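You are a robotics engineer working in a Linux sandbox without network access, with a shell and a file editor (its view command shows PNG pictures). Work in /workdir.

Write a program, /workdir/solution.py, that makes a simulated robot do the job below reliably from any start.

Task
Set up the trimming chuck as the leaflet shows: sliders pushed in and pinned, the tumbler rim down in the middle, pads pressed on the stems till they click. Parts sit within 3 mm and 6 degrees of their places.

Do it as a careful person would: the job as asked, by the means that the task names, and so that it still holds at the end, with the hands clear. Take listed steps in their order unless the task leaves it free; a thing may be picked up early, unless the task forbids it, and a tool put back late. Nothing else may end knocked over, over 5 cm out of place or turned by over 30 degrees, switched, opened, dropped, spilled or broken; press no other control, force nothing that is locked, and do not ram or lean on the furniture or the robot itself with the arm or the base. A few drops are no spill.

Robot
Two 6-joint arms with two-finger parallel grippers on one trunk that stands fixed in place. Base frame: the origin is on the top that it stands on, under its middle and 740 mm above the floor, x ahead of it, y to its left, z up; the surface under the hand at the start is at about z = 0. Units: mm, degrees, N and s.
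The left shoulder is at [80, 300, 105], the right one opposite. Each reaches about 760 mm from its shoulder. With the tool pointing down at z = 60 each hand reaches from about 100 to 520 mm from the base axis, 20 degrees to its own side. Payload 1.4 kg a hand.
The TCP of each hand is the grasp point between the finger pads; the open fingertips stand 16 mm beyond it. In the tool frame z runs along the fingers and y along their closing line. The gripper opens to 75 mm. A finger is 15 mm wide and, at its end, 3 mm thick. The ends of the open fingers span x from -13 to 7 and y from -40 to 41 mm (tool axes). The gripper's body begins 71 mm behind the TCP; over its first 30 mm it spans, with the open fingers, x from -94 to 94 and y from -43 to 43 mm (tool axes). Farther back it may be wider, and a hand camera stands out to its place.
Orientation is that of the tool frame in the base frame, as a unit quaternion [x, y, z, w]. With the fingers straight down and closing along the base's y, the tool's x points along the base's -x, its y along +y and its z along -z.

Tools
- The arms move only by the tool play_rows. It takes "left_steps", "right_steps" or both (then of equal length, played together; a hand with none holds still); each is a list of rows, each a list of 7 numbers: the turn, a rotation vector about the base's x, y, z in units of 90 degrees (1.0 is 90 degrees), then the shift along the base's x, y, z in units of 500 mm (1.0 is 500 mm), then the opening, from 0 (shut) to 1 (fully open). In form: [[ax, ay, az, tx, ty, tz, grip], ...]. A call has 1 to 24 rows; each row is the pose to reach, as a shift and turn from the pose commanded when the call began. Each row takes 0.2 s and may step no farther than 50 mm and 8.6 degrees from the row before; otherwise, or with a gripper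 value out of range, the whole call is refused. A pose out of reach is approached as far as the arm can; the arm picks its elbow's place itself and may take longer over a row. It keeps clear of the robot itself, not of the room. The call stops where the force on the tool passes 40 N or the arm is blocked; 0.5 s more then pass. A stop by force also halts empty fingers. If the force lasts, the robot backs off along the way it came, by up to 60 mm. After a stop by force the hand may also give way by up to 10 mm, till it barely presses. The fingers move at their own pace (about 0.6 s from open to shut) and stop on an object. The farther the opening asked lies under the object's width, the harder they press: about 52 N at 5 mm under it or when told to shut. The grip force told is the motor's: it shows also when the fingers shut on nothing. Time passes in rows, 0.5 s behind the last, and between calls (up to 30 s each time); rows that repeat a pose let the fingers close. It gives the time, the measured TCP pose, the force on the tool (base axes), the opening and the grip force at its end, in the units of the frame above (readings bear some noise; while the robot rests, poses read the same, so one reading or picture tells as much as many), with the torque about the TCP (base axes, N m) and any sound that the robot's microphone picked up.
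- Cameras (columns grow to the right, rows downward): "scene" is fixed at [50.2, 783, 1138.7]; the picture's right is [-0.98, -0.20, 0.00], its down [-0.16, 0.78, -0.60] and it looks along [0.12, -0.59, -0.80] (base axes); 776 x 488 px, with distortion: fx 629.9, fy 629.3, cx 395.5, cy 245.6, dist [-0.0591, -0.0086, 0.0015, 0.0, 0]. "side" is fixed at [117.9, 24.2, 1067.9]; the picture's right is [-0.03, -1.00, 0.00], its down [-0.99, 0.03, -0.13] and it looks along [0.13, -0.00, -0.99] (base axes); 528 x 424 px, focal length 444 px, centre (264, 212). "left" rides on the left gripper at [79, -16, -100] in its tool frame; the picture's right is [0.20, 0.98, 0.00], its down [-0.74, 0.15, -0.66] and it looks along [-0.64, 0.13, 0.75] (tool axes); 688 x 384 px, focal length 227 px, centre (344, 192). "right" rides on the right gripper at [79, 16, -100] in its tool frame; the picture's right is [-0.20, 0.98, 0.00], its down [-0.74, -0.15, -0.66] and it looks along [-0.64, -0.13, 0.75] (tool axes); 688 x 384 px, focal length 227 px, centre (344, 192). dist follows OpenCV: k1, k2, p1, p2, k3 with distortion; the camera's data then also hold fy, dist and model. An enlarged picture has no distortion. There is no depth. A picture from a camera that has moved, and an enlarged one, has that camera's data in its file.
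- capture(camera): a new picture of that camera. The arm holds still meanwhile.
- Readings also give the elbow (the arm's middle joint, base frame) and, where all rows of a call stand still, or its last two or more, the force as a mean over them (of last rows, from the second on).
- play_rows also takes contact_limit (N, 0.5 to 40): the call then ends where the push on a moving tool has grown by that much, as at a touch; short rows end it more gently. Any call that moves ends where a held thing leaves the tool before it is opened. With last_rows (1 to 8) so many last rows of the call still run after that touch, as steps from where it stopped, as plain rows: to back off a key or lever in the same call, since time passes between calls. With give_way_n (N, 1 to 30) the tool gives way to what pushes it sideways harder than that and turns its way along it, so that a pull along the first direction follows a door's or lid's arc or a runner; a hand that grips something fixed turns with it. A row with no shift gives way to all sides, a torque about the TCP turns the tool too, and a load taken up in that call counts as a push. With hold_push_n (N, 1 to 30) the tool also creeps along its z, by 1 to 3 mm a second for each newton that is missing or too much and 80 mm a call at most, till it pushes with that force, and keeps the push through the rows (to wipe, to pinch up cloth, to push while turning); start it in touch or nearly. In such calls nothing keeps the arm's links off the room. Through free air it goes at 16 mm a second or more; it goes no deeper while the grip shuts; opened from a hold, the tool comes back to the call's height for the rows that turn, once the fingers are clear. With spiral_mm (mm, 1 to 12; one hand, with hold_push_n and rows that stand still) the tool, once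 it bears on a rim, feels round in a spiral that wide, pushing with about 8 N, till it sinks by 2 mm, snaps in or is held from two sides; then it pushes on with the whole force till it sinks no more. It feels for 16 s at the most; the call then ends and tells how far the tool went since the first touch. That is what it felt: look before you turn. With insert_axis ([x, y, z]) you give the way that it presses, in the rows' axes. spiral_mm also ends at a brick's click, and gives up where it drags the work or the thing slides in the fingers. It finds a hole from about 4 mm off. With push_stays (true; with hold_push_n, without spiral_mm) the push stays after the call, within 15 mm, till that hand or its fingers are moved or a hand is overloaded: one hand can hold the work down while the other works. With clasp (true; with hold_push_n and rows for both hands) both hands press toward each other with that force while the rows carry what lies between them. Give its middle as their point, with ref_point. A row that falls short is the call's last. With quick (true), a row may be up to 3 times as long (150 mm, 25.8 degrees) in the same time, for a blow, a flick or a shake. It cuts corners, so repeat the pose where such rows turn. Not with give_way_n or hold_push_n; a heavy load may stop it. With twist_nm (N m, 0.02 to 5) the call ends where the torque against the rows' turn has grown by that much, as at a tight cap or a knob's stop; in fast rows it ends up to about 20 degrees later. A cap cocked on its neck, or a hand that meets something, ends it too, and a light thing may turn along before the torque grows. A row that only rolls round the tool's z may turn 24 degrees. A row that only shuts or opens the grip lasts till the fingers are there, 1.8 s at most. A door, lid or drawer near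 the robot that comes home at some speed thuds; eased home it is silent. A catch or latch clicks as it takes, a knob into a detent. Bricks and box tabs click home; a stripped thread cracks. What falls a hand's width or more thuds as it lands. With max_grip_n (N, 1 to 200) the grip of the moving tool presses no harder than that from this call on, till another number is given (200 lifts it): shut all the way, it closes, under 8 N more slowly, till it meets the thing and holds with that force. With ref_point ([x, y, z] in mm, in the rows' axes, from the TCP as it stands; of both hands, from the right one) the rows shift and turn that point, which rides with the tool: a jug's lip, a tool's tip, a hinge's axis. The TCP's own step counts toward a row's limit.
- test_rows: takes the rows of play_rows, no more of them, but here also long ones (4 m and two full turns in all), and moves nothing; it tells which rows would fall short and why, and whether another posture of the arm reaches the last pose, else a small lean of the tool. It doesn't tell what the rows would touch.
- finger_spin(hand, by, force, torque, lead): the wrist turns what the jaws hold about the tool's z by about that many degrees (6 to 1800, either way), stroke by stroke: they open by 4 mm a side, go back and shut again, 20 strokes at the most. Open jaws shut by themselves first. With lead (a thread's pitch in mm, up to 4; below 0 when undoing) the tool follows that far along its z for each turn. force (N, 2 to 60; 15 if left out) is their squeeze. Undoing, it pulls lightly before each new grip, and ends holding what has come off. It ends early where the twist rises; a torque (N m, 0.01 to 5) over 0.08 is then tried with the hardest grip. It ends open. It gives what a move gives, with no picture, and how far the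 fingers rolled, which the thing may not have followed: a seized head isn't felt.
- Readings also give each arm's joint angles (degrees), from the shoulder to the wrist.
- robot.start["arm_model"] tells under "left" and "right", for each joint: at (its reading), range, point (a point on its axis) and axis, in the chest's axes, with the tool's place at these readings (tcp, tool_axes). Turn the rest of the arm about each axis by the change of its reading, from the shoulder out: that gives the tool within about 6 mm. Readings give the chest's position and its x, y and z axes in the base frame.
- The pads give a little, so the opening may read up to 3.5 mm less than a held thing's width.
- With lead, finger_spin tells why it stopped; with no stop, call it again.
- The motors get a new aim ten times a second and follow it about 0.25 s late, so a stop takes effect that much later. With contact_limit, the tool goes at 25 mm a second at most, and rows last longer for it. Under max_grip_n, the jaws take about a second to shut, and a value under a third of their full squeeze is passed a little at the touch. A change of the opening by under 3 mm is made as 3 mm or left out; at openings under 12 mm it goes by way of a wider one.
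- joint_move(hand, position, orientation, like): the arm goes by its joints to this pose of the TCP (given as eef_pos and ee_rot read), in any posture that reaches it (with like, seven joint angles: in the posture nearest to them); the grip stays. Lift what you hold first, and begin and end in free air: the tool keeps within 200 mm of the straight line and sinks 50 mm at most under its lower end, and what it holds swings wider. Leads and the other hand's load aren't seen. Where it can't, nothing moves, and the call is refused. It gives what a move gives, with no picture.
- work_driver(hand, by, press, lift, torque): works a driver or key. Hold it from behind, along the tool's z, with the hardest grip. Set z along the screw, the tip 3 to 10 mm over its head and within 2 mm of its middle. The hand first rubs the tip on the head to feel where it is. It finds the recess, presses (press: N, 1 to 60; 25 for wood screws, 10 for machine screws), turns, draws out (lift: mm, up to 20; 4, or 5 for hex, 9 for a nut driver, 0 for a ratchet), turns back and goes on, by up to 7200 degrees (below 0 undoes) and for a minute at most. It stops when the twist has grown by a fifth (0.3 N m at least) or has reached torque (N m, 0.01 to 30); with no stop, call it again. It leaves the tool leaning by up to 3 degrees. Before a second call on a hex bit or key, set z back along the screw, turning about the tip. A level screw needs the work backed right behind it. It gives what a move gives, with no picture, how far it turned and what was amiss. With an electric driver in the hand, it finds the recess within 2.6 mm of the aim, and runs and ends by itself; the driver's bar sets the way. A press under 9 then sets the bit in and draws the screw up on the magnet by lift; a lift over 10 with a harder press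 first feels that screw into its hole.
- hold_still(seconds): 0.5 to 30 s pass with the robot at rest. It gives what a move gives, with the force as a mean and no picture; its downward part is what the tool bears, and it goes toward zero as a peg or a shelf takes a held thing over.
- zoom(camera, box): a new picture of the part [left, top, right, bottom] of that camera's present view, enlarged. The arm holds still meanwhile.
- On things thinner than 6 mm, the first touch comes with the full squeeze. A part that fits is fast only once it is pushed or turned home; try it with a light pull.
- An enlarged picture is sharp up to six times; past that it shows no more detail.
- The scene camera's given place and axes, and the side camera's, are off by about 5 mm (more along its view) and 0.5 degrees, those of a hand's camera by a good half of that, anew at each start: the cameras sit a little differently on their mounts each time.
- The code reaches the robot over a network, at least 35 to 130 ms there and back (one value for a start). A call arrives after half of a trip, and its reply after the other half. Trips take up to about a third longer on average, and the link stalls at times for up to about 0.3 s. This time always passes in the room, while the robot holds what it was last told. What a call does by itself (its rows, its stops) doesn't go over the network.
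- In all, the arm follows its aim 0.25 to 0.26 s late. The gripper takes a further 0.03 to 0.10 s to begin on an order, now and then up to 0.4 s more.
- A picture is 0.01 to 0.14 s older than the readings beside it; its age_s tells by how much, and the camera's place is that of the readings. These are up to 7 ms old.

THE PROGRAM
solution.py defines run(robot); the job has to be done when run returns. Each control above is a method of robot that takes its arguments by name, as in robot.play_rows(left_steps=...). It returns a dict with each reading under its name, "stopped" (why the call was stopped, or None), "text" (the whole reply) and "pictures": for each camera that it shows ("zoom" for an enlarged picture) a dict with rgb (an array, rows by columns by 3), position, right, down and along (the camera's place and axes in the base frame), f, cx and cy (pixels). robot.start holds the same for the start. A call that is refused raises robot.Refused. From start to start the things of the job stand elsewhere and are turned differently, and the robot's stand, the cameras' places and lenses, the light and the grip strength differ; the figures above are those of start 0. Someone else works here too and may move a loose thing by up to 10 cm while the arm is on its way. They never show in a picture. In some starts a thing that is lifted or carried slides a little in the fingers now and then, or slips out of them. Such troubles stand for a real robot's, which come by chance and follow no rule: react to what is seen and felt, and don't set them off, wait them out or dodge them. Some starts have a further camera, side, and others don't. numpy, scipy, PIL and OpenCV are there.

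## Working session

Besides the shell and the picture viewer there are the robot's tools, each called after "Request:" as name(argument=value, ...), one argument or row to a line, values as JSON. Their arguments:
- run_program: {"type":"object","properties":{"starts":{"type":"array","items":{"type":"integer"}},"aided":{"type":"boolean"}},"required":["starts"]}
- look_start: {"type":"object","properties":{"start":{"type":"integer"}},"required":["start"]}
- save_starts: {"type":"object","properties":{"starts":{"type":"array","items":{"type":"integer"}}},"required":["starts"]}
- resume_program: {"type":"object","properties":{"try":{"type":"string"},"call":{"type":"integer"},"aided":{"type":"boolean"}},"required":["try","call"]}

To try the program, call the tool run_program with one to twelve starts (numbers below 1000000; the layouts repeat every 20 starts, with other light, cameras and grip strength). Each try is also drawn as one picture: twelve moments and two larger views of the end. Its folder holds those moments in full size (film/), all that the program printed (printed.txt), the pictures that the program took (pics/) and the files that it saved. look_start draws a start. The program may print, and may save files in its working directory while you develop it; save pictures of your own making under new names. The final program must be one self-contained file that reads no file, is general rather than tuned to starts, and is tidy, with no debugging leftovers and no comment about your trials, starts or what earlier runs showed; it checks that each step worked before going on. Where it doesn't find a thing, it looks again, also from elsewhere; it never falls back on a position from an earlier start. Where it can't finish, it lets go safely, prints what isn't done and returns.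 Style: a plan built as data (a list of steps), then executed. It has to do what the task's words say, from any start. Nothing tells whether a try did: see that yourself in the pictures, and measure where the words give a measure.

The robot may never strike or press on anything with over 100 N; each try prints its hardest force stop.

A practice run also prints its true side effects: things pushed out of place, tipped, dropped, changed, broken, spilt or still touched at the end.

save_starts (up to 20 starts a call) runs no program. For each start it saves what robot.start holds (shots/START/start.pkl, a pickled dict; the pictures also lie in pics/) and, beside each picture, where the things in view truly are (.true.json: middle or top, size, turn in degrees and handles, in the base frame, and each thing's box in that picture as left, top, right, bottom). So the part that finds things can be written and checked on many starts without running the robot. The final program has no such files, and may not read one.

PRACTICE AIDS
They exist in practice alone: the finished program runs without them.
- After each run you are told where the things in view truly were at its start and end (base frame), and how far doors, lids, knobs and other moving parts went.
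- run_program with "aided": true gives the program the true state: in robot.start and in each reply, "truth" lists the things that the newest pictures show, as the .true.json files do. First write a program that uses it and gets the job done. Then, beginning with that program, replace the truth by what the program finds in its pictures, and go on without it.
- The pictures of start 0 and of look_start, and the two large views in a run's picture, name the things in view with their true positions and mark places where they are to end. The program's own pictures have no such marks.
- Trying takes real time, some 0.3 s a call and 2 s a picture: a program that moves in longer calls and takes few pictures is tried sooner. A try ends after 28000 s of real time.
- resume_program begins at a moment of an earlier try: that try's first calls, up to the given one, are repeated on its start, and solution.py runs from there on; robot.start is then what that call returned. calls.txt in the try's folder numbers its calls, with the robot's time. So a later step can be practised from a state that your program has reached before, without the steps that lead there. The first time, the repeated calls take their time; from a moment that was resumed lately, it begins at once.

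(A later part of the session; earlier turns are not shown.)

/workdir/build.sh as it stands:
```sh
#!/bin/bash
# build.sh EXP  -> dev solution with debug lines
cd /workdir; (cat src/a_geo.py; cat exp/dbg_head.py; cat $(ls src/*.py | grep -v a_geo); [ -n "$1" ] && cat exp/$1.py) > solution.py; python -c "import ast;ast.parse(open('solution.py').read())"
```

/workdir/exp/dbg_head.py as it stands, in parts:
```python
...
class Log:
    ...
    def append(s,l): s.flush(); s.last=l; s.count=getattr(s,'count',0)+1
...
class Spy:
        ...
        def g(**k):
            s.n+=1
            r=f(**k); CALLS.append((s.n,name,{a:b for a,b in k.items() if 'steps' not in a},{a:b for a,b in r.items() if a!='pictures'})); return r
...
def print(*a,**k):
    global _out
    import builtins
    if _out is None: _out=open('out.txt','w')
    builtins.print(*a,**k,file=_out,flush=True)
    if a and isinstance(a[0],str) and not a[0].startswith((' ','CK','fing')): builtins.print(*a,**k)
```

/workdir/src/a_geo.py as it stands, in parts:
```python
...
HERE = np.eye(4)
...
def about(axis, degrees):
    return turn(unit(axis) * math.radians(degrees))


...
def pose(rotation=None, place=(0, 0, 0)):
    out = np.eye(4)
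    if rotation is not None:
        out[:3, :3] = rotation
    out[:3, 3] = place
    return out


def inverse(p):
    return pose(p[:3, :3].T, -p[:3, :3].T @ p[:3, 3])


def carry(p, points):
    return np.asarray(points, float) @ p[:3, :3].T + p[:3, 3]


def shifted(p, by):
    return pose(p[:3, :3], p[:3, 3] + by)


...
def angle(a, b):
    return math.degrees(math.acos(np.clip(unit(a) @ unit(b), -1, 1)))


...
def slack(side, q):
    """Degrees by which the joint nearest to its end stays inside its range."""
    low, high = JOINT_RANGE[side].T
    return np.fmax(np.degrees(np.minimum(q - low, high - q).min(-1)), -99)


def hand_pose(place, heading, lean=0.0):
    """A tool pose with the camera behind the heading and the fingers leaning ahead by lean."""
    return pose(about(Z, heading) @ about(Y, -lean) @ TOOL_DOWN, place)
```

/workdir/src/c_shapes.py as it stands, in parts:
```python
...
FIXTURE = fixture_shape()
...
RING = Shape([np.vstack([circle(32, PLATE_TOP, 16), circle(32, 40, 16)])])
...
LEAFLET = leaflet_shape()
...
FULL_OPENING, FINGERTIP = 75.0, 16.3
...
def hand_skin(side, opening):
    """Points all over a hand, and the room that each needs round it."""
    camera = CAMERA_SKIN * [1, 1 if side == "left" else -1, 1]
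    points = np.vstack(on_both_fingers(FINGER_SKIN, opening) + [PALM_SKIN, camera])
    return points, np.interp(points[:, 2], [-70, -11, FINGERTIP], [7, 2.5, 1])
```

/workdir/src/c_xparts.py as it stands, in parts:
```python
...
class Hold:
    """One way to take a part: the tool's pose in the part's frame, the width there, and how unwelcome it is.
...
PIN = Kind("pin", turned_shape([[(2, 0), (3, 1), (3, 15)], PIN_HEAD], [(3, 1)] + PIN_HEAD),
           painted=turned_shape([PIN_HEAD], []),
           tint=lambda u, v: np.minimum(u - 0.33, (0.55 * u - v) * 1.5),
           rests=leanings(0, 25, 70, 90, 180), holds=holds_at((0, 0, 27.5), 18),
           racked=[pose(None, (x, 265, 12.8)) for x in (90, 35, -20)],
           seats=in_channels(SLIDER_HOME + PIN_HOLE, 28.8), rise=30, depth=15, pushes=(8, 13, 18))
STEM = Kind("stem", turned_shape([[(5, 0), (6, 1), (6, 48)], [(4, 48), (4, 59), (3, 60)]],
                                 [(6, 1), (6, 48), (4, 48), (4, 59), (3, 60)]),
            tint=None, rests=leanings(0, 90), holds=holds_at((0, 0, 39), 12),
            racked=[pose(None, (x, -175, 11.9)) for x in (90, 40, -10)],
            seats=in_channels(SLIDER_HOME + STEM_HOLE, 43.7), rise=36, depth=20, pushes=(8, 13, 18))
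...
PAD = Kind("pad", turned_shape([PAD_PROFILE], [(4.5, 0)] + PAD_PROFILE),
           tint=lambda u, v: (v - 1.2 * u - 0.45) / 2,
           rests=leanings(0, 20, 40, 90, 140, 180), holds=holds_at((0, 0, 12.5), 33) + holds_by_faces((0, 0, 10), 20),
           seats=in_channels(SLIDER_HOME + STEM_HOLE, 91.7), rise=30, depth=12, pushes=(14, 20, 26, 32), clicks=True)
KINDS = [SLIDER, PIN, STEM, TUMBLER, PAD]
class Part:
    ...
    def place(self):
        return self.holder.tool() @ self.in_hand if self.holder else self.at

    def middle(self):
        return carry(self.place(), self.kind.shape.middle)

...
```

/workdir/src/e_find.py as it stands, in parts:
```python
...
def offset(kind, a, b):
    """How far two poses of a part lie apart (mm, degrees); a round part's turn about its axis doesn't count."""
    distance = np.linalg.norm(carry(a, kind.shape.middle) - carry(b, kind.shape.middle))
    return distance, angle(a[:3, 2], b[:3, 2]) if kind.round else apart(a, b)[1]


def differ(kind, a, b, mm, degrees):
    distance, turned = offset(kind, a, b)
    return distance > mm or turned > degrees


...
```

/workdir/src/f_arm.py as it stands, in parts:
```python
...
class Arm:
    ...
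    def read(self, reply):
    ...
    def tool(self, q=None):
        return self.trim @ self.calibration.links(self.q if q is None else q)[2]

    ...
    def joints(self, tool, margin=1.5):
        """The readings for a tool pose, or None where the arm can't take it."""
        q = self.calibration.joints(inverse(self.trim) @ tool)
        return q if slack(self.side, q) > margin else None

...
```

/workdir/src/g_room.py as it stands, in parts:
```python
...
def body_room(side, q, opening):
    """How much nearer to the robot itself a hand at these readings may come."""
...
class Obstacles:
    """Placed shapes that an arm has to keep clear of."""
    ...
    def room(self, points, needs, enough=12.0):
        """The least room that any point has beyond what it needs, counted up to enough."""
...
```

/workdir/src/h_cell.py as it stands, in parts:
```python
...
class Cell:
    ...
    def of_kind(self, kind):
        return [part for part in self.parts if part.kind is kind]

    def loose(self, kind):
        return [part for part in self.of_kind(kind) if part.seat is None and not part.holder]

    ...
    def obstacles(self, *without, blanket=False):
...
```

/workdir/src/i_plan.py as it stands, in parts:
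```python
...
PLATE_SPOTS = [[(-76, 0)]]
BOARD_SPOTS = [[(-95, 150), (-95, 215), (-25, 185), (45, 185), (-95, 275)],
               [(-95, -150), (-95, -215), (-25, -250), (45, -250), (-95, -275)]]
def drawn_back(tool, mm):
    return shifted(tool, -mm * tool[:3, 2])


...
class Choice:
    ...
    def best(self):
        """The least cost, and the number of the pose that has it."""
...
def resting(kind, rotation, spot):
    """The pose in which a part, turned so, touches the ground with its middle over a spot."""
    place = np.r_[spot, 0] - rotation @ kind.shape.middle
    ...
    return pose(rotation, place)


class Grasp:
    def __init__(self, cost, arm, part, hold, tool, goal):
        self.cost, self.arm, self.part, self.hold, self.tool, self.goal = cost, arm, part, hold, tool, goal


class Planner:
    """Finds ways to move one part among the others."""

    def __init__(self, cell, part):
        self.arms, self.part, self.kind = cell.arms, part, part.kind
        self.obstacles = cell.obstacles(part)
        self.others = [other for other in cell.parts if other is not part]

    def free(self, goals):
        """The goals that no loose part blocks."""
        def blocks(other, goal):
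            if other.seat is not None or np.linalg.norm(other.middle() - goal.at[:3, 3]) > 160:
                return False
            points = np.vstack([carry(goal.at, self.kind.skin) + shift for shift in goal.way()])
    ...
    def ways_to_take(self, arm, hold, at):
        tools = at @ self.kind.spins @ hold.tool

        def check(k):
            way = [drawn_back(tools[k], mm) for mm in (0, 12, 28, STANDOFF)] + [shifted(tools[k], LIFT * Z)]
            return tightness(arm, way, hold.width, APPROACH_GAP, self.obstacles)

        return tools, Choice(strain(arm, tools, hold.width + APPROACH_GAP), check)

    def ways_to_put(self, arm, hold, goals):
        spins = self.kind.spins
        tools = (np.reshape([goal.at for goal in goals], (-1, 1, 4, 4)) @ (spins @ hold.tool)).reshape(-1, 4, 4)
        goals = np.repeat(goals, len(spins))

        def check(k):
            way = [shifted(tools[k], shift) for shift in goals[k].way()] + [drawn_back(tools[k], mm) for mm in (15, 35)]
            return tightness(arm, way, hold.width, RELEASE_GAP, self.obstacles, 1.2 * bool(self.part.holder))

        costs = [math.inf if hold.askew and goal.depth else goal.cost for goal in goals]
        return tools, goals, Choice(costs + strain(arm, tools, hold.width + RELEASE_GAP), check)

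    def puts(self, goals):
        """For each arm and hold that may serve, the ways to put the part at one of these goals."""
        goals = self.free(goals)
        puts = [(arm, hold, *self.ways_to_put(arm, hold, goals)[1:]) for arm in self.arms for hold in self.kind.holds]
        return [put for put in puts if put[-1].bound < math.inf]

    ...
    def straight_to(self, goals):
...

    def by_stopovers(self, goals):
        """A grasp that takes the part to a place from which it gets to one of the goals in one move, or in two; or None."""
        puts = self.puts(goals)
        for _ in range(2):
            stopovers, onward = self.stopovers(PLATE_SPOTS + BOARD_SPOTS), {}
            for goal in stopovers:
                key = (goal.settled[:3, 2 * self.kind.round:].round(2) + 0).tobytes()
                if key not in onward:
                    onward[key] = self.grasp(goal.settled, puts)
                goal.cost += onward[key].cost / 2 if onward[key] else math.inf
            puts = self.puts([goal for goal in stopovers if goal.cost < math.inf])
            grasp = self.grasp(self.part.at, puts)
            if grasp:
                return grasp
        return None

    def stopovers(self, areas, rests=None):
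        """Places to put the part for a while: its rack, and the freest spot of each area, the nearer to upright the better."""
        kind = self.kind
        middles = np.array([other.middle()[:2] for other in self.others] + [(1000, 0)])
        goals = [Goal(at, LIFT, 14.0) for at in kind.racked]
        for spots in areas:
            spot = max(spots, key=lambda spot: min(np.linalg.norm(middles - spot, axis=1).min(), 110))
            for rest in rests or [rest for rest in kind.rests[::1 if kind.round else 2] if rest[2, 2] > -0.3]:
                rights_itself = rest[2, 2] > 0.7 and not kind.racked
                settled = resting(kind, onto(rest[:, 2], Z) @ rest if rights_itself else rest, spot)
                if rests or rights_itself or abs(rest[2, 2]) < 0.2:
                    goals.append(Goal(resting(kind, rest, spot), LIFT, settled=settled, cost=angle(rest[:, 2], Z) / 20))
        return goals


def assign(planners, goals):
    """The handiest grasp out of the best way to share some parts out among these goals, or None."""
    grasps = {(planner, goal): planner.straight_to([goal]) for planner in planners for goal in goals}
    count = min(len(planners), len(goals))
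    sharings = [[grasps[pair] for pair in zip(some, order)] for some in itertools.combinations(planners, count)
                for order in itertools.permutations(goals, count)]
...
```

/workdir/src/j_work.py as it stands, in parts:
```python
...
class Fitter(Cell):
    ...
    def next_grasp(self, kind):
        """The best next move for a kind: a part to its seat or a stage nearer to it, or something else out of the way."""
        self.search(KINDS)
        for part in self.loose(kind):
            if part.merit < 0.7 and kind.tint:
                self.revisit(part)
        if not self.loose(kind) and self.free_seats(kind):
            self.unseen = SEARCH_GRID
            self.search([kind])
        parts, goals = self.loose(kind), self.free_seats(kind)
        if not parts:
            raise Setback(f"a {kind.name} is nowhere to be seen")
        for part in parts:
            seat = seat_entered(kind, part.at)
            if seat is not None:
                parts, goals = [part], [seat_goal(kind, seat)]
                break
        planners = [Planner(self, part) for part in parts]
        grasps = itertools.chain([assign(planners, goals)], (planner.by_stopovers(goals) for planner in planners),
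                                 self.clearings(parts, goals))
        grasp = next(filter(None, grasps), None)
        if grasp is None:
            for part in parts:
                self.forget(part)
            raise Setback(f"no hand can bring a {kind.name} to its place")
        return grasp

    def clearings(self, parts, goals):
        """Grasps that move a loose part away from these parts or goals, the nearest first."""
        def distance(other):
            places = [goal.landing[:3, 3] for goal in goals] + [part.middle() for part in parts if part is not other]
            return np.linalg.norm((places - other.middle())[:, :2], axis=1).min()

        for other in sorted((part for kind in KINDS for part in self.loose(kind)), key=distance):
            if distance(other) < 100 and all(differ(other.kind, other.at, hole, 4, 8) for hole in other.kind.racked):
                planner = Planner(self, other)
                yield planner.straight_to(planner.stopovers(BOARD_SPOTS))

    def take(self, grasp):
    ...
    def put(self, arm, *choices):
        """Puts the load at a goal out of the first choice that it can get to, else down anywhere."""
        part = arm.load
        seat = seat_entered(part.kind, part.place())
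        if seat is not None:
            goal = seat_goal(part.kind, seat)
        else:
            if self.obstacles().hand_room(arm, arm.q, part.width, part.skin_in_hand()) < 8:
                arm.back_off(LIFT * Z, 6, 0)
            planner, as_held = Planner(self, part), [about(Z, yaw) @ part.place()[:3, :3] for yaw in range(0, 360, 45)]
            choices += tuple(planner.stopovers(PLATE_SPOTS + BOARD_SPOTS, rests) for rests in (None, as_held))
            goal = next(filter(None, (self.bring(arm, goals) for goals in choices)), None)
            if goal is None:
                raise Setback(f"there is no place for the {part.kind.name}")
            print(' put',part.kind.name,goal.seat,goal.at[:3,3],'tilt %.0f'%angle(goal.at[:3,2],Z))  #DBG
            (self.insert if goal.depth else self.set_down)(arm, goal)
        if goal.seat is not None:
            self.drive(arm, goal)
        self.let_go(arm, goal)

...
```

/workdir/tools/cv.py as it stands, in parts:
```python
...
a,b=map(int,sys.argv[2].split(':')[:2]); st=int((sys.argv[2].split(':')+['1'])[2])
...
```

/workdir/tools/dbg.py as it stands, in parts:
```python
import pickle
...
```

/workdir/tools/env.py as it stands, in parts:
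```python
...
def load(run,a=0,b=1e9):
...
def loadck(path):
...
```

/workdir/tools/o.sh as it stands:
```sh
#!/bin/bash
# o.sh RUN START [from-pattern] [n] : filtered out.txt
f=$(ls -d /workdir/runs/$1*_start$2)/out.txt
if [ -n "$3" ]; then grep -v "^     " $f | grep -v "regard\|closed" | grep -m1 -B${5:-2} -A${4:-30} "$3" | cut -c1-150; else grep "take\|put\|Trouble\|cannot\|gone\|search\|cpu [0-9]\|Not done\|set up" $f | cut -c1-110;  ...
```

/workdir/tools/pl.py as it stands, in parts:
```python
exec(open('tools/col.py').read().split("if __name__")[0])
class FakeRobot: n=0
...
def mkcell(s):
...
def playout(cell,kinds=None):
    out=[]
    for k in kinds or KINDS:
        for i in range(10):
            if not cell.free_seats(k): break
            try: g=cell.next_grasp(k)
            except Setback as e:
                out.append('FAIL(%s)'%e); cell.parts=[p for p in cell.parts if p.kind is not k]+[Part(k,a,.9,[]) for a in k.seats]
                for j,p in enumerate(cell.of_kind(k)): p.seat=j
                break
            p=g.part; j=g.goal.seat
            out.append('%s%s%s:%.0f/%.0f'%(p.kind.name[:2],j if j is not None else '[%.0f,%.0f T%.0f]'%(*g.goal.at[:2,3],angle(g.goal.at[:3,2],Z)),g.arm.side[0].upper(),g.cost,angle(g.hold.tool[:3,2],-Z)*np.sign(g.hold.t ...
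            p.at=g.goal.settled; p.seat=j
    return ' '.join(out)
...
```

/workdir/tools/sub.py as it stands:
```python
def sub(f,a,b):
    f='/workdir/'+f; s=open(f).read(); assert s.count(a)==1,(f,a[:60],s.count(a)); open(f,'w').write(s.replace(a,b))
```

```bash
cd /workdir; grep -n "pin\|CK" runs/024_start31/out.txt | head -60 | cut -c1-130; grep -h "CK" runs/024_start45/out.txt | tail -1
```

```text
6:   id pin new [-91. 241.  28.] tilt 0 merit 0.88 views 1
7:   id pin new [ 35. 265.  29.] tilt 0 merit 0.82 views 1
8:   id pin new [ 91. 265.  29.] tilt 0 merit 0.81 views 1
15:CK 34 look 9 t=55 cpu=16 MB 193
33:CK 64 look 15 t=101 cpu=23 MB 193
52:CK 95 look 21 t=149 cpu=27 MB 193
71:CK 125 look 27 t=193 cpu=31 MB 193
72: take pin [-91.   240.95  28.38] left to 0 cost 3.1 lean 10
73:   study pin [-91.   240.95  28.38] tilt 0 merit 0.40 first 0.00 
74:   id pin new [-58. 267.  28.] tilt 0 merit 0.67 views 1
75:CK 128 look 28 t=200 cpu=33 MB 193
76:   id pin known [-50. 269.  21.] tilt 90 merit 0.72 views 2
77:   study pin [-50.46 269.4   20.82] tilt 90 merit 0.72 first 0.31 
78: take pin [ 35.39 265.26  29.17] left to 2 cost 3.6 lean 0
79:   study pin [ 34.89 265.06  29.11] tilt 0 merit 0.91 first 0.91 
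80:   study pin [ 35.11 265.08  29.33] tilt 0 merit 0.91 first 0.91 
85: put pin 2 [-37.   -64.09  28.8 ] tilt 0
95:   study pin [-36.95 -63.61  45.49] tilt 1 merit 0.93 first 0.93 seat 2 True [-0.54 -0.36  0.2 ] 0.7
96:CK 160 look 35 t=246 cpu=40 MB 194
97: take pin [ 90.5  265.17  29.15] left to 0 cost 4.1 lean 10
98:   study pin [ 90.2  265.05  29.16] tilt 0 merit 0.87 first 0.87 
99:   study pin [ 91.04 265.05  28.51] tilt 0 merit 0.89 first 0.89 
104: put pin 0 [74.   0.  28.8] tilt 0
113:   study pin [74.   -0.01 45.8 ] tilt 0 merit 0.96 first 0.96 seat 0 True [ 0.05 -0.04  0.5 ] 0.2
114:CK 188 look 41 t=286 cpu=42 MB 194
115:Trouble with 'pin slider 3': no hand can bring a pin to its place
116:  search [-65. 280.  24.] left 337 ['pin']
117:   id pin new [-50. 269.  20.] tilt 87 merit 0.69 views 1
118:   id pin known [-50. 269.  20.] tilt 90 merit 0.73 views 2
119:   study pin [-50.46 269.28  20.49] tilt 90 merit 0.73 first 0.82 
120:Trouble with 'pin slider 3': no hand can bring a pin to its place
121:   id pin new [-51. 270.  20.] tilt 75 merit 0.59 views 1
122:   id pin known [-51. 269.  21.] tilt 90 merit 0.72 views 2
123:   study pin [-50.53 269.22  20.73] tilt 90 merit 0.72 first 0.58 
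124:Trouble with 'pin slider 3': no hand can bring a pin to its place
125:   id pin new [-51. 269.  21.] tilt 88 merit 0.69 views 1
126:   id pin known [-51. 269.  22.] tilt 90 merit 0.73 views 2
127:   study pin [-50.71 269.17  21.8 ] tilt 90 merit 0.73 first 0.82 
128:Trouble with 'pin slider 3': no hand can bring a pin to its place
129:   id pin new [-51. 269.  21.] tilt 88 merit 0.70 views 1
130:Trouble with 'pin slider 3': no hand can bring a pin to its place
131:   id pin new [-51. 268.  21.] tilt 88 merit 0.71 views 1
132:Trouble with 'pin slider 3': no hand can bring a pin to its place
133:   id pin new [-51. 268.  21.] tilt 87 merit 0.71 views 1
134:Trouble with 'pin slider 3': no hand can bring a pin to its place
135:   id pin new [-51. 268.  21.] tilt 88 merit 0.72 views 1
136:Trouble with 'pin slider 3': no hand can bring a pin to its place
137:   id pin new [-51. 269.  20.] tilt 70 merit 0.67 views 1
138:   id pin known [-50. 269.  20.] tilt 90 merit 0.73 views 2
139:   study pin [-50.43 269.34  20.32] tilt 90 merit 0.73 first 0.75 
140:Trouble with 'pin slider 3': no hand can bring a pin to its place
141:   id pin new [-51. 268.  21.] tilt 88 merit 0.71 views 1
142:Trouble with 'pin slider 3': no hand can bring a pin to its place
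143:   id pin new [-51. 270.  21.] tilt 74 merit 0.63 views 1
144:CK 223 look 56 t=445 cpu=177 MB 218
145:Not done: pin slider 3; set stem 1 in its slider; set stem 2 in its slider; set stem 3 in its slider; set the tumbler rim down
CK 445 look 94 t=714 cpu=97 MB 224
```

```bash
cd /workdir; python3 tools/cv.py 024_start31 125:133; cat > /tmp/t3.py <<'E'
exec(open('tools/env.py').read())
cell=loadck(('024_start31','188')); p=cell.loose(PIN)[0]; print(p.at.round(2),p.merit)
pl=Planner(cell,p); a=cell.arms[0]
for h in PIN.holds:
    lean=angle(h.tool[:3,2],-Z)*np.sign(h.tool[2,0])*-1
    tools,ch=pl.ways_to_take(a,h,p.at)
    if ch.bound<math.inf and h.cost-(lean/30)**2>3:
        t=tools[ch.costs.argmin()]; o=[]
        for w in [drawn_back(t,mm) for mm in (0,12,48)]:
            q=a.calibration.joints(w); pts,needs=hand_skin('left',round(h.width+15)); P=carry(w,pts)
            o.append('%.0f|%.1f,%.1f'%(slack('left',q),body_room('left',q,33),pl.obstacles.room(P,needs)))
        print('%.0f'%lean,'%.1f'%ch.best[0],o)
E
python3 /tmp/t3.py
```

```text
[125, 128, 131]
[[  0.07  -0.2    0.98 -66.59]
 [ -0.29   0.93   0.21 265.93]
 [ -0.95  -0.3    0.01  20.73]
 [  0.     0.     0.     1.  ]] 0.7238032230829483
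60 inf ['8|82.8,-8.9', '5|80.1,-3.0', '-3|67.4,12.0']
70 inf ['18|90.1,-7.9', '15|88.7,-1.2', '6|82.3,12.0']
80 inf ['27|91.0,-7.2', '24|90.4,0.4', '16|87.9,12.0']
90 inf ['36|85.4,-6.7', '33|85.0,1.8', '25|84.5,12.0']
100 inf ['46|73.3,-6.1', '43|72.6,2.3', '34|72.1,12.0']
110 inf ['39|55.6,-5.6', '40|53.5,2.5', '42|51.3,12.0']
120 inf ['29|43.4,-5.5', '31|36.6,3.7', '35|24.6,12.0']
130 inf ['20|43.3,-4.7', '21|32.8,4.4', '25|6.0,12.0']
140 inf ['11|41.7,-3.4', '12|33.2,4.3', '15|6.5,-0.3']
55 inf ['4|77.0,-12.0', '1|73.3,-4.0', '-8|56.3,12.0']
135 inf ['15|43.3,-4.1', '16|35.3,4.4', '20|3.3,9.8']
```

View /workdir/v/a.png

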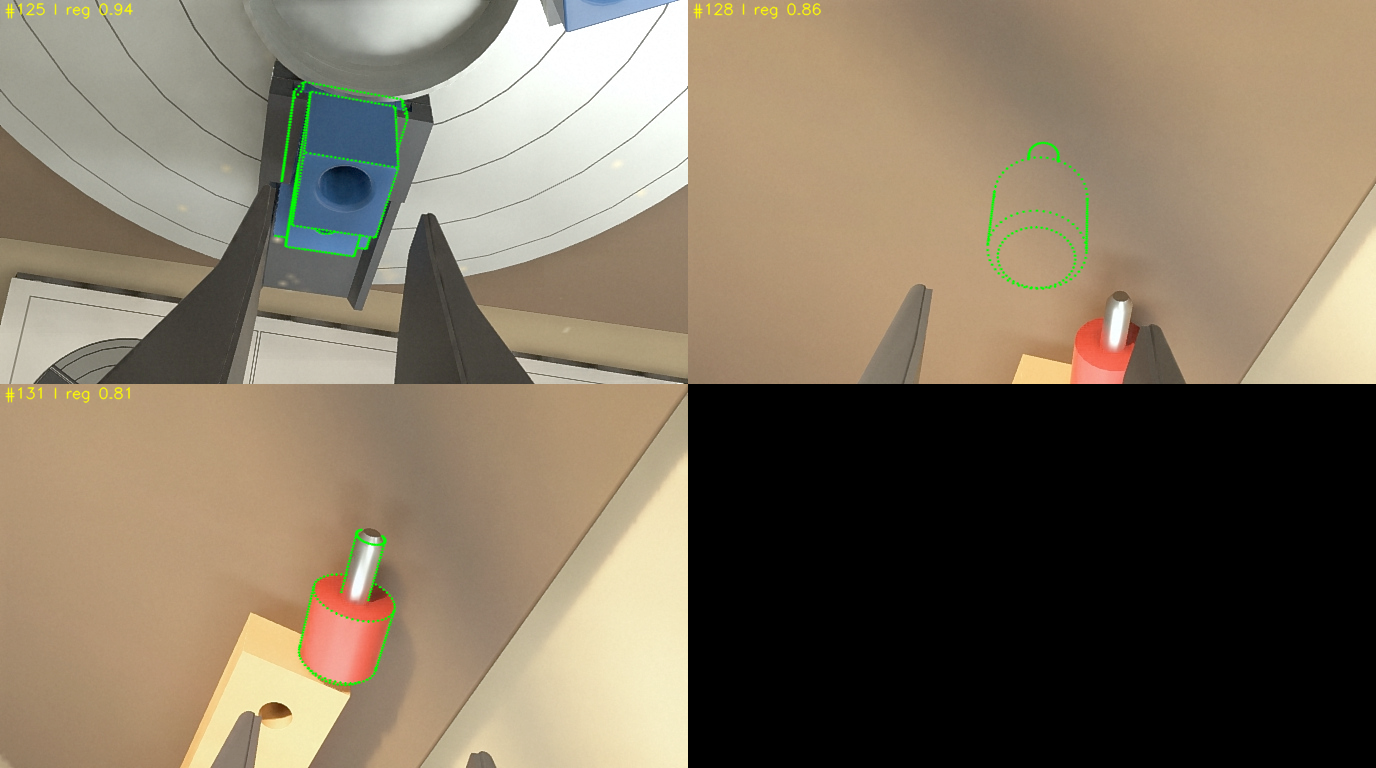

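```bash
cd /workdir; python3 - <<'E'
exec(open('/workdir/tools/sub.py').read())
sub('src/i_plan.py','''class Grasp:
''','''def rough_holds(part):
    """Holds from all sides that fit a part as it lies, whether or not it is any use so."""
    kind, holds = part.kind, []
    points = carry(part.at, kind.skin)
    reach = (kind.shape.corners - kind.shape.middle).max(0) * (Z if kind.round else X)
    for share, heading, lean, across in itertools.product((0, -0.5, 0.5), range(0, 360, 15), (0, 20, -20, 35), (2, -2, 5.5)):
        tool = hand_pose(carry(part.at, kind.shape.middle + share * reach), heading, lean) @ pose(None, (-across, 0, -12.5))
        local = carry(inverse(tool), points)
        held = local[(local[:, 2] < FINGERTIP) & (local[:, 0] < 7) & (local[:, 0] > local[:, 2] - 20)]
        if len(held) and local[:, 2].min() > -55:
            left, right = (held[held[:, 1] * s > (held[:, 1] * s).max() - 0.7].mean(0) for s in (1, -1))
            width, skew = left[1] - right[1], angle(left - right, Y)
            if 4 < width < FULL_OPENING - 12 and skew < 40:
                tool = inverse(part.at) @ shifted(tool, tool[:3, 1] * (left + right)[1] / 2)
                holds.append(Hold(tool, width, skew / 6 + abs(across - 2) / 2 + 2 * abs(share) + abs(lean) / 20, askew=True))
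    return holds


class Grasp:
''')
sub('src/i_plan.py','''    """Finds ways to move one part among the others."""

    def __init__(self, cell, part):
        self.arms, self.part, self.kind = cell.arms, part, part.kind
''','''    """Finds ways to move one part among the others, by the holds of its kind or else roughly."""

    def __init__(self, cell, part, roughly=False):
        self.arms, self.part, self.kind = cell.arms, part, part.kind
        self.holds, self.spins = (rough_holds(part), HERE[None]) if roughly else (part.kind.holds, part.kind.spins)
''')
sub('src/i_plan.py','tools = at @ self.kind.spins @ hold.tool','tools = at @ self.spins @ hold.tool')
sub('src/i_plan.py','''        spins = self.kind.spins
        tools = (np.reshape([goal.at for goal in goals], (-1, 1, 4, 4)) @ (spins @ hold.tool)).reshape(-1, 4, 4)
        goals = np.repeat(goals, len(spins))
''','''        tools = (np.reshape([goal.at for goal in goals], (-1, 1, 4, 4)) @ (self.spins @ hold.tool)).reshape(-1, 4, 4)
        goals = np.repeat(goals, len(self.spins))
''')
sub('src/i_plan.py','for hold in self.kind.holds]','for hold in self.holds]')
sub('src/i_plan.py','''        return goals


def assign''','''        return goals

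    def level_places(self):
        """Free places for the part, tipped just as it is now."""
        return self.stopovers(BOARD_SPOTS + PLATE_SPOTS, [about(Z, yaw) @ self.part.place()[:3, :3] for yaw in range(0, 360, 30)])


def assign''')
sub('src/j_work.py','''            planner, as_held = Planner(self, part), [about(Z, yaw) @ part.place()[:3, :3] for yaw in range(0, 360, 45)]
            choices += tuple(planner.stopovers(PLATE_SPOTS + BOARD_SPOTS, rests) for rests in (None, as_held))
''','''            planner = Planner(self, part)
            choices += (planner.stopovers(PLATE_SPOTS + BOARD_SPOTS), planner.level_places())[part.askew:]
''')
sub('src/j_work.py','''                                 self.clearings(parts, goals))
''','''                                 (self.aside(planner.part) for planner in planners if planner.is_cornered()),
                                 map(self.aside, self.in_the_way(parts, goals)))
''')
sub('src/j_work.py','''    def clearings(self, parts, goals):
        """Grasps that move a loose part away from these parts or goals, the nearest first."""
''','''    def aside(self, part):
        """A grasp that takes a part to a free place, or None."""
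        for roughly in (False, True):
            planner = Planner(self, part, roughly)
            goals = planner.level_places() if roughly else planner.stopovers(BOARD_SPOTS)
            grasp = planner.straight_to([goal for goal in goals if offset(part.kind, goal.at, part.at)[0] > 40])
            if grasp:
                return grasp
        return None

    def in_the_way(self, parts, goals):
        """The loose parts that lie near these parts or goals, the nearest first."""
''')
sub('src/j_work.py','''        for other in sorted((part for kind in KINDS for part in self.loose(kind)), key=distance):
            if distance(other) < 100 and all(differ(other.kind, other.at, hole, 4, 8) for hole in other.kind.racked):
                planner = Planner(self, other)
                yield planner.straight_to(planner.stopovers(BOARD_SPOTS))
''','''        return [other for other in sorted((part for kind in KINDS for part in self.loose(kind)), key=distance)
                if distance(other) < 100 and all(differ(other.kind, other.at, hole, 4, 8) for hole in other.kind.racked)]
''')
sub('src/i_plan.py','''    def by_stopovers(self''','''    def is_cornered(self):
        return self.straight_to(self.stopovers(PLATE_SPOTS + BOARD_SPOTS)) is None

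    def by_stopovers(self''')
sub('tools/pl.py',"p.at=g.goal.settled; p.seat=j","p.at=g.goal.settled; p.seat=j; out[-1]+='~'*g.hold.askew")
E
cat > /tmp/t3.py <<'E'
exec(open('tools/pl.py').read().rsplit("if __name__",1)[0])
cell=loadck(('024_start31','188')); cell.search=cell.revisit=lambda *a:0
t0=time.time(); print(playout(cell,[PIN]),time.time()-t0)
E
python3 /tmp/t3.py
cat > tools/rnd.py <<'E'
# rnd.py KIND SEED N : random awkward placements, prints failures
exec(open('tools/pl.py').read().rsplit("if __name__",1)[0])
import io,contextlib
rng=np.random.default_rng(int(sys.argv[2])); kind={k.name:k for k in KINDS}[sys.argv[1]]; bad=0; T=0; L=[]
for it in range(int(sys.argv[3])):
    lay=int(rng.choice([0,1,3,4,5,13,15])); cell=mkcell(lay)
    j0=rng.integers(len(kind.seats)); p=cell.of_kind(kind)[j0]; home=p.middle()[:2]
    for k in KINDS[:KINDS.index(kind)+1]:
        for j,o in enumerate(cell.of_kind(k)): o.at=k.seats[j]; o.seat=j
    p.seat=None
    while 1:
        rest=[r for r in kind.rests if abs(r[2,2])<.2 or abs(r[2,2])>.99 and kind not in(PIN,STEM) and (r[2,2]>0 or kind is PAD)]
        rest=rest[rng.integers(len(rest))] if rng.random()<.6 or kind in (PIN,STEM) else about(Z,rng.uniform(0,360))
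        spot=home+rng.uniform(-75,75,2) if rng.random()<.5 else home*rng.random()+rng.normal(0,40,2); p.at=resting(kind,rest,spot)
        ob=Obstacles([(FIXTURE,HERE,0),(RING,HERE,0),(LEAFLET,cell.leaflet,0)]+[(o.kind.shape,o.at,0) for o in cell.parts if o is not p])
        if ob.room(carry(p.at,kind.skin),np.zeros(len(kind.skin)))>-.3: break
    t0=time.time(); o=playout(cell,[kind]); T+=time.time()-t0; L.append(len(o.split()))
    if 'FAIL' in o or '~' in o or L[-1]>3: bad+='FAIL' in o; print(lay,np.round(spot),'tilt %.0f yaw %.0f'%(angle(rest[:,2],Z),np.degrees(np.arctan2(rest[1,2],rest[0,2]))),o[:150].replace('no hand can bring a ',''),'%.0fs'%(time.time()-t0),flush=True)
print(kind.name,'failed',bad,'of',it+1,'time %.0f'%T)
E
(timeout 560 python3 tools/rnd.py stem 1 30 > /tmp/a.txt 2>&1 &); timeout 550 python3 tools/rnd.py pin 2 30; sleep 5; cat /tmp/a.txt
```

```text
pi[-87,12 T90]L:10/90~ pi1R:14/-50 14.598707914352417
0 [ 42. 233.] tilt 90 yaw 30 pi[-95,134 T90]L:7/-90~ pi1L:11/55 13s
1 [102. 239.] tilt 90 yaw 180 pi[-87,164 T90]L:8/-90~ pi1R:12/-40 13s
1 [152. 301.] tilt 90 yaw 105 pi[-91,199 T90]L:10/-85~ pi0L:16/-50 13s
1 [156. 283.] tilt 90 yaw 120 pi[-95,-166 T90]L:11/-73~ pi0L:16/-50 13s
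13 [ 78. 230.] tilt 90 yaw 45 pi[-72,16 T90]L:8/90~ pi[-68,14 T90]R:22/-55 pi0R:13/-40 18s
pin failed 0 of 30 time 131
1 [ 128. -169.] tilt 90 yaw 135 st[16,-258 T90]R:13/90~ st[53,-279 T90]R:29/90 st0L:14/-50 12s
0 [  38. -148.] tilt 90 yaw -15 st[-116,-129 T90]R:11/-90~ st2R:16/-55 10s
15 [ -30. -234.] tilt 90 yaw -165 st[-74,-171 T90]R:10/90~ st2L:14/-40 11s
4 [ 163. -136.] tilt 90 yaw -120 st[-80,-124 T90]R:16/-71~ st[-74,-171 T90]R:27/-70 st0L:14/-40 13s
15 [-50. -24.] tilt 90 yaw 60 FAIL(stem to its place) 13s
0 [  55. -207.] tilt 90 yaw 0 st[-110,-124 T90]R:13/90~ st0R:15/-45 10s
5 [  18. -238.] tilt 90 yaw -135 st[-84,-29 T90]R:10/90~ st[-80,241 T90]L:28/-80 st0R:14/-40 12s
4 [  70. -241.] tilt 90 yaw -120 st[-110,-124 T90]R:10/-90~ st0R:16/-55 10s
```

```bash
cd /workdir; (timeout 570 python3 tools/rnd.py slider 1 25 > /tmp/a.txt 2>&1 &); timeout 280 python3 tools/rnd.py tumbler 2 25;timeout 280 python3 tools/rnd.py pad 2 25; sleep 5; cat /tmp/a.txt
```

```text
tumbler failed 0 of 25 time 45
pad failed 0 of 25 time 53
13 [-101.   90.] tilt 99 yaw -90 sl[-99,-262 T99]L:39/130 sl[-95,145 T22]R:12/60 sl2L:3/-0 29s
0 [-31. 136.] tilt 90 yaw 180 sl[-83,143 T90]L:8/-90~ sl[-81,0 T22]L:13/-70 sl1L:3/-0 32s
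13 [-241.  144.] tilt 0 yaw 0 FAIL(slider to its place) 23s
```

```bash
cd /workdir; sleep 60; cat /tmp/a.txt; ./build.sh wrap
```

```text
13 [-101.   90.] tilt 99 yaw -90 sl[-99,-262 T99]L:39/130 sl[-95,145 T22]R:12/60 sl2L:3/-0 29s
0 [-31. 136.] tilt 90 yaw 180 sl[-83,143 T90]L:8/-90~ sl[-81,0 T22]L:13/-70 sl1L:3/-0 32s
13 [-241.  144.] tilt 0 yaw 0 FAIL(slider to its place) 23s
4 [ 47. 235.] tilt 99 yaw 135 sl[-82,154 T99]L:10/-99~ sl[-76,5 T22]L:12/60 sl1L:3/-0 28s
```

Request:
run_program(
  starts=[31,36,43],
)

```text
start 31: the program ran to its end; ended at 582 s after 373 calls; force stops 0; side effects: none; picture: runs/025_start31/film.png
truly, at the start (base frame, mm): jaw slider middle [462.0, 216.0, 26.0], turned -119.0 degrees; locking pin middle [445.0, 315.0, 30.0], turned -90.0 degrees; jaw stem middle [445.0, -125.0, 42.0], turned -90.0 degrees; jaw slider middle [360.0, 225.0, 26.0], turned 0.0 degrees; locking pin middle [390.0, 315.0, 30.0], turned -90.0 degrees; jaw stem middle [395.0, -125.0, 42.0], turned -90.0 degrees; jaw slider middle [272.0, 225.0, 26.0], turned 0.0 degrees; locking pin middle [264.0, 291.0, 29.0], turned 97.0 degrees; jaw stem middle [345.0, -125.0, 42.0], turned -90.0 degrees; upturned tumbler middle [152.0, -153.0, 24.0], turned -96.0 degrees; jaw pad middle [478.0, -220.0, 22.0], turned -165.0 degrees; jaw pad middle [398.0, -198.0, 22.0], turned 91.0 degrees; jaw pad middle [314.0, -205.0, 22.0], turned 90.0 degrees; chuck plate middle [355.0, 50.0, 28.0], turned -90.0 degrees; chuck board middle [355.0, 50.0, 14.0], turned -90.0 degrees; chuck leaflet middle [633.0, 133.0, 133.0], turned -93.0 degrees
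truly, at the end (base frame, mm): jaw slider middle [325.0, 101.0, 50.0], turned 120.0 degrees; locking pin middle [429.0, 50.0, 46.0], turned -107.0 degrees; jaw stem middle [395.0, 51.0, 74.0], turned -75.0 degrees; jaw slider middle [414.0, 50.0, 50.0], turned 0.0 degrees; locking pin middle [318.0, -15.0, 46.0], turned 165.0 degrees; jaw stem middle [334.0, 85.0, 74.0], turned -59.0 degrees; jaw slider middle [325.0, -1.0, 50.0], turned -120.0 degrees; locking pin middle [318.0, 114.0, 46.0], turned 33.0 degrees; jaw stem middle [334.0, 14.0, 74.0], turned -75.0 degrees; upturned tumbler middle [152.0, -153.0, 24.0], turned -96.0 degrees; jaw pad middle [478.0, -220.0, 22.0], turned -165.0 degrees; jaw pad middle [398.0, -198.0, 22.0], turned 90.0 degrees; jaw pad middle [314.0, -205.0, 22.0], turned 90.0 degrees; chuck plate middle [355.0, 50.0, 28.0], turned -90.0 degrees; chuck board middle [355.0, 50.0, 14.0], turned -90.0 degrees
Trouble with 'set the tumbler rim down in the middle': the right arm was stopped: out of reach
Trouble with 'set the tumbler rim down in the middle': the right arm was stopped: out of reach
Trouble with 'set the tumbler rim down in the middle': the left arm was stopped: out of reach
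Trouble with 'set the tumbler rim down in the middle': the left arm was stopped: out of reach
Trouble with 'set the tumbler rim down in the middle': the left arm was stopped: out of reach
Trouble with 'set the tumbler rim down in the middle': the left arm was stopped: out of reach
Trouble with 'set the tumbler rim down in the middle': the left arm was stopped: out of reach
Trouble with 'set the tumbler rim down in the middle': the left arm was stopped: out of reach
Trouble with 'take the hands clear': the left arm was stopped: out of reach
Trouble with 'take the hands clear': the left arm was stopped: out of reach
Trouble with 'take the hands clear': the left arm was stopped: out of reach
Trouble with 'take the hands clear': the left arm was stopped: out of reach
Not done: set the tumbler rim down in the middle; press pad 1 on till it clicks; press pad 2 on till it clicks; press pad 3 on till it clicks; check the chuck; take the hands clear

start 36: the program ran to its end; ended at 1253 s after 753 calls; force stops 0; side effects: none; picture: runs/025_start36/film.png
truly, at the start (base frame, mm): jaw slider middle [460.0, 256.0, 26.0], turned -118.0 degrees; locking pin middle [445.0, 315.0, 30.0], turned -90.0 degrees; jaw stem middle [445.0, -125.0, 42.0], turned -90.0 degrees; jaw slider middle [360.0, 225.0, 26.0], turned 0.0 degrees; locking pin middle [390.0, 315.0, 30.0], turned -90.0 degrees; jaw stem middle [395.0, -125.0, 42.0], turned -90.0 degrees; jaw slider middle [182.0, 193.0, 14.0], turned -50.0 degrees; locking pin middle [335.0, 315.0, 30.0], turned -90.0 degrees; jaw stem middle [345.0, -125.0, 42.0], turned -90.0 degrees; upturned tumbler middle [131.0, -154.0, 24.0], turned 89.0 degrees; jaw pad middle [515.0, -173.0, 17.0], turned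 -93.0 degrees; jaw pad middle [484.0, -250.0, 22.0], turned 155.0 degrees; jaw pad middle [320.0, -229.0, 22.0], turned -168.0 degrees; chuck plate middle [355.0, 50.0, 28.0], turned -90.0 degrees; chuck board middle [355.0, 50.0, 14.0], turned -90.0 degrees; chuck leaflet middle [631.0, 129.0, 133.0], turned -88.0 degrees
truly, at the end (base frame, mm): jaw slider middle [325.0, 101.0, 50.0], turned 120.0 degrees; locking pin middle [318.0, -14.0, 46.0], turned 138.0 degrees; jaw stem middle [395.0, 50.0, 74.0], turned -75.0 degrees; jaw slider middle [414.0, 50.0, 50.0], turned 0.0 degrees; locking pin middle [318.0, 114.0, 46.0], turned -146.0 degrees; jaw stem middle [334.0, 85.0, 74.0], turned -60.0 degrees; jaw slider middle [326.0, -1.0, 50.0], turned -120.0 degrees; locking pin middle [429.0, 50.0, 46.0], turned -85.0 degrees; jaw stem middle [335.0, 15.0, 74.0], turned -86.0 degrees; upturned tumbler middle [354.0, 51.0, 71.0], turned -123.0 degrees; jaw pad middle [264.0, 266.0, 22.0], turned 77.0 degrees; jaw pad middle [334.0, 85.0, 102.0], turned -102.0 degrees; jaw pad middle [395.0, 50.0, 102.0], turned -153.0 degrees; orange t-shirt middle [364.0, 632.0, 32.0], its own corners (two of the hem, then the upper outer ends) [[359.0, 711.0, 1.0], [369.0, 639.0, 1.0], [266.0, 582.0, 1.0], [441.0, 687.0, 1.0]], the middle of its top edge [342.0, 548.0, 5.0], 21% lying open; chuck plate middle [355.0, 50.0, 28.0], turned -90.0 degrees; chuck board middle [355.0, 50.0, 14.0], turned -90.0 degrees
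Trouble with 'push slider 3 in': the left arm was stopped: out of reach
Trouble with 'set the tumbler rim down in the middle': the right arm doesn't get where it should
Trouble with 'press pad 3 on till it clicks': the pad didn't go home
Trouble with 'press pad 3 on till it clicks': the pad didn't go home
Trouble with 'press pad 3 on till it clicks': the pad didn't go in
Trouble with 'press pad 3 on till it clicks': the pad didn't go in
Trouble with 'press pad 3 on till it clicks': the pad didn't go in
Trouble with 'press pad 3 on till it clicks': the pad didn't go home
Trouble with 'press pad 3 on till it clicks': the pad didn't go in
Not done: press pad 3 on till it clicks; check the chuck

start 43: the program ran to its end; ended at 1123 s after 658 calls; force stops 0; side effects: none; picture: runs/025_start43/film.png
truly, at the start (base frame, mm): jaw slider middle [448.0, 325.0, 26.0], turned 0.0 degrees; locking pin middle [445.0, 415.0, 30.0], turned -90.0 degrees; jaw stem middle [445.0, -25.0, 42.0], turned -90.0 degrees; jaw slider middle [360.0, 325.0, 26.0], turned 0.0 degrees; locking pin middle [390.0, 415.0, 30.0], turned -90.0 degrees; jaw stem middle [395.0, -25.0, 42.0], turned -90.0 degrees; jaw slider middle [185.0, 0.0, 14.0], turned -91.0 degrees; locking pin middle [335.0, 415.0, 30.0], turned -90.0 degrees; jaw stem middle [345.0, -25.0, 42.0], turned -90.0 degrees; upturned tumbler middle [260.0, -40.0, 55.0], turned -90.0 degrees; jaw pad middle [516.0, -110.0, 17.0], turned -95.0 degrees; jaw pad middle [421.0, -180.0, 17.0], turned -178.0 degrees; jaw pad middle [314.0, -105.0, 22.0], turned 90.0 degrees; chuck plate middle [355.0, 150.0, 28.0], turned -90.0 degrees; chuck board middle [355.0, 150.0, 14.0], turned -90.0 degrees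; chuck leaflet middle [625.0, 180.0, 133.0], turned -90.0 degrees
truly, at the end (base frame, mm): jaw slider middle [325.0, 99.0, 50.0], turned -120.0 degrees; locking pin middle [318.0, 86.0, 46.0], turned 141.0 degrees; jaw slider middle [414.0, 150.0, 50.0], turned 0.0 degrees; locking pin middle [429.0, 150.0, 46.0], turned -111.0 degrees; jaw slider middle [326.0, 201.0, 50.0], turned 120.0 degrees; locking pin middle [318.0, 214.0, 46.0], turned -14.0 degrees; jaw stem middle [335.0, 186.0, 74.0], turned -59.0 degrees; upturned tumbler middle [355.0, 149.0, 71.0], turned -29.0 degrees; jaw pad middle [258.0, 366.0, 22.0], turned -11.0 degrees; jaw pad middle [421.0, -180.0, 17.0], turned -178.0 degrees; chuck plate middle [355.0, 150.0, 28.0], turned -90.0 degrees; chuck board middle [355.0, 150.0, 14.0], turned -90.0 degrees; orange t-shirt middle [364.0, 732.0, 32.0], its own corners (two of the hem, then the upper outer ends) [[359.0, 811.0, 1.0], [369.0, 739.0, 1.0], [266.0, 682.0, 1.0], [441.0, 787.0, 1.0]], the middle of its top edge [342.0, 648.0, 5.0], 21% lying open; chuck leaflet middle [625.0, 180.0, 133.0], turned -90.0 degrees
Trouble with 'press pad 2 on till it clicks': the pad didn't go home
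Trouble with 'press pad 2 on till it clicks': the pad didn't go home
Trouble with 'press pad 2 on till it clicks': the pad didn't go home
Trouble with 'press pad 2 on till it clicks': the pad didn't go in
Trouble with 'press pad 2 on till it clicks': the pad didn't go home
Trouble with 'press pad 2 on till it clicks': the pad didn't go in
Trouble with 'press pad 2 on till it clicks': the pad didn't go in
Not done: press pad 2 on till it clicks; press pad 3 on till it clicks; check the chuck
```

```bash
cd /workdir; cat > tools/why.py <<'E'
import pickle,re,glob,sys,numpy as np
for f in sorted(glob.glob('/workdir/runs/%s*/calls.pkl'%sys.argv[1])):
    C=pickle.load(open(f,'rb'))
    for i,(n,name,k,r) in enumerate(C):
        for line in r.get('text','').split('\n'):
            if 'out of reach' in line or 'leant' in line or 'stopped' in line:
                s='left' if 'left' in line else 'right'
                print(f[14:25],n,re.sub(r'hand out of reach, approached as far as the arm can: row \d+|; the commanded pose.*','',line)[:120],np.round(r[s+'_eef_pos']),np.round(r[s+'_joint angles']))
E
python3 tools/why.py 025 | cut -c1-210; tools/o.sh 025 31 "take tumbler" 32 1
```

```text
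025_start31 325 right  (row 3: the arm would meet the robot's body; short by 6.0 mm and 0.0 degrees) [ 134. -157.   51.] [101. -16.   0. 143.  64. 112. -73.]
025_start31 334 right  (row 3: the arm would meet the robot's body; short by 5.0 mm and 0.0 degrees) [ 136. -157.   49.] [100. -13.   0. 142.  64. 111. -74.]
025_start31 345 left  (row 1: the arm would meet the robot's body; short by 17.0 mm and 2.0 degrees) [  86. -160.   76.] [ 95.  37.   0.  68.  69. 127.  90.]
025_start31 348 left  (row 2: the arm would meet the other arm; short by 8.0 mm and 0.0 degrees) [  82. -158.   79.] [ 95.  37.   0.  67.  70. 127.  91.]
025_start31 351 left  (row 2: the arm would meet the other arm; short by 10.0 mm and 0.0 degrees) [  80. -156.   81.] [ 96.  37.   0.  67.  71. 127.  91.]
025_start31 354 left  (row 1: the arm would meet the other arm; short by 7.0 mm and 1.0 degrees) [  80. -156.   81.] [ 96.  37.   0.  67.  71. 127.  91.]
025_start31 357 left  (row 1: the arm would meet the other arm; short by 5.0 mm and 0.0 degrees) [  80. -156.   81.] [ 96.  37.   0.  67.  71. 127.  91.]
025_start31 360 left  (row 1: the arm would meet the other arm; short by 5.0 mm and 0.0 degrees) [  80. -156.   81.] [ 96.  37.   0.  67.  71. 127.  91.]
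025_start31 363 left  (row 1: the arm would meet the other arm; short by 5.0 mm and 1.0 degrees) [  80. -156.   81.] [ 96.  37.   0.  67.  71. 127.  91.]
025_start31 366 left  (row 1: the arm would meet the other arm; short by 5.0 mm and 0.0 degrees) [  80. -156.   81.] [ 96.  37.   0.  67.  71. 127.  91.]
025_start31 369 left  (row 1: the arm would meet the other arm; short by 4.0 mm and 0.0 degrees) [  80. -156.   81.] [ 96.  37.   0.  67.  71. 127.  91.]
025_start31 372 left  (row 1: the arm would meet the other arm; short by 4.0 mm and 0.0 degrees) [  80. -156.   81.] [ 96.  37.   0.  67.  71. 127.  91.]
025_start36 98 left  (row 7: the arm would meet the robot's body; short by 5.0 mm and 0.0 degrees) [168. 198.  34.] [ 45.  -5.   0. 133.  61.  91.  -4.]
CK 300 look 65 t=432 cpu=43 MB 195
 take tumbler [-203.33 -202.94   23.53] left to None cost 11.0 lean 55
   study tumbler [-203.33 -202.94   23.53] tilt 93 merit 0.40 first 0.88 
   id pad known [ -41. -255.   22.] tilt 0 merit 0.74 views 2
CK 305 look 66 t=452 cpu=53 MB 202
  search [-205. -210.   24.] right 337 ['tumbler']
   id tumbler new [-202. -203.   23.] tilt 94 merit 0.90 views 1
   id pad known [ -41. -255.   22.] tilt 0 merit 0.83 views 3
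 take tumbler [-202.23 -202.72   22.87] right to None cost 12.4 lean 60
   id tumbler known [-202. -203.   24.] tilt 94 merit 0.87 views 2
   study tumbler [-202.42 -202.84   24.33] tilt 94 merit 0.87 first 0.89 
   study tumbler [-202.42 -202.84   24.33] tilt 94 merit 0.40 first 0.87 
   gone pad [ -40.87 -254.78   22.12]
CK 317 look 69 t=488 cpu=69 MB 206
  search [ -30. -245.   24.] right 337 ['tumbler', 'pad']
   id tumbler new [-203. -203.   23.] tilt 93 merit 0.74 views 1
   id pad new [ -41. -255.   22.] tilt 0 merit 0.86 views 1
 take tumbler [-203.48 -202.59   22.8 ] right to 0 cost 16.0 lean 70
   id tumbler known [-202. -203.   24.] tilt 94 merit 0.83 views 2
   study tumbler [-202.11 -202.52   23.86] tilt 94 merit 0.83 first 0.88 
Trouble with 'set the tumbler rim down in the middle': the right arm was stopped: out of reach
 take tumbler [-202.11 -202.52   23.86] right to 0 cost 19.2 lean 70
   id tumbler known [-202. -202.   24.] tilt 94 merit 0.85 views 3
   study tumbler [-202.09 -202.5    23.85] tilt 94 merit 0.85 first 0.88 
Trouble with 'set the tumbler rim down in the middle': the right arm was stopped: out of reach
 take tumbler [-202.09 -202.5    23.85] left to None cost 13.1 lean 55
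   id tumbler known [-202. -202.   24.] tilt 94 merit 0.87 views 3
   study tumbler [-202.16 -202.49   24.36] tilt 94 merit 0.87 first 0.89 
Trouble with 'set the tumbler rim down in the middle': the left arm was stopped: out of reach
Trouble with 'set the tumbler rim down in the middle': the left arm was stopped: out of reach
Trouble with 'set the tumbler rim down in the middle': the left arm was stopped: out of reach
Trouble with 'set the tumbler rim down in the middle': the left arm was stopped: out of reach
Trouble with 'set the tumbler rim down in the middle': the left arm was stopped: out of reach
Trouble with 'set the tumbler rim down in the middle': the left arm was stopped: out of reach
```

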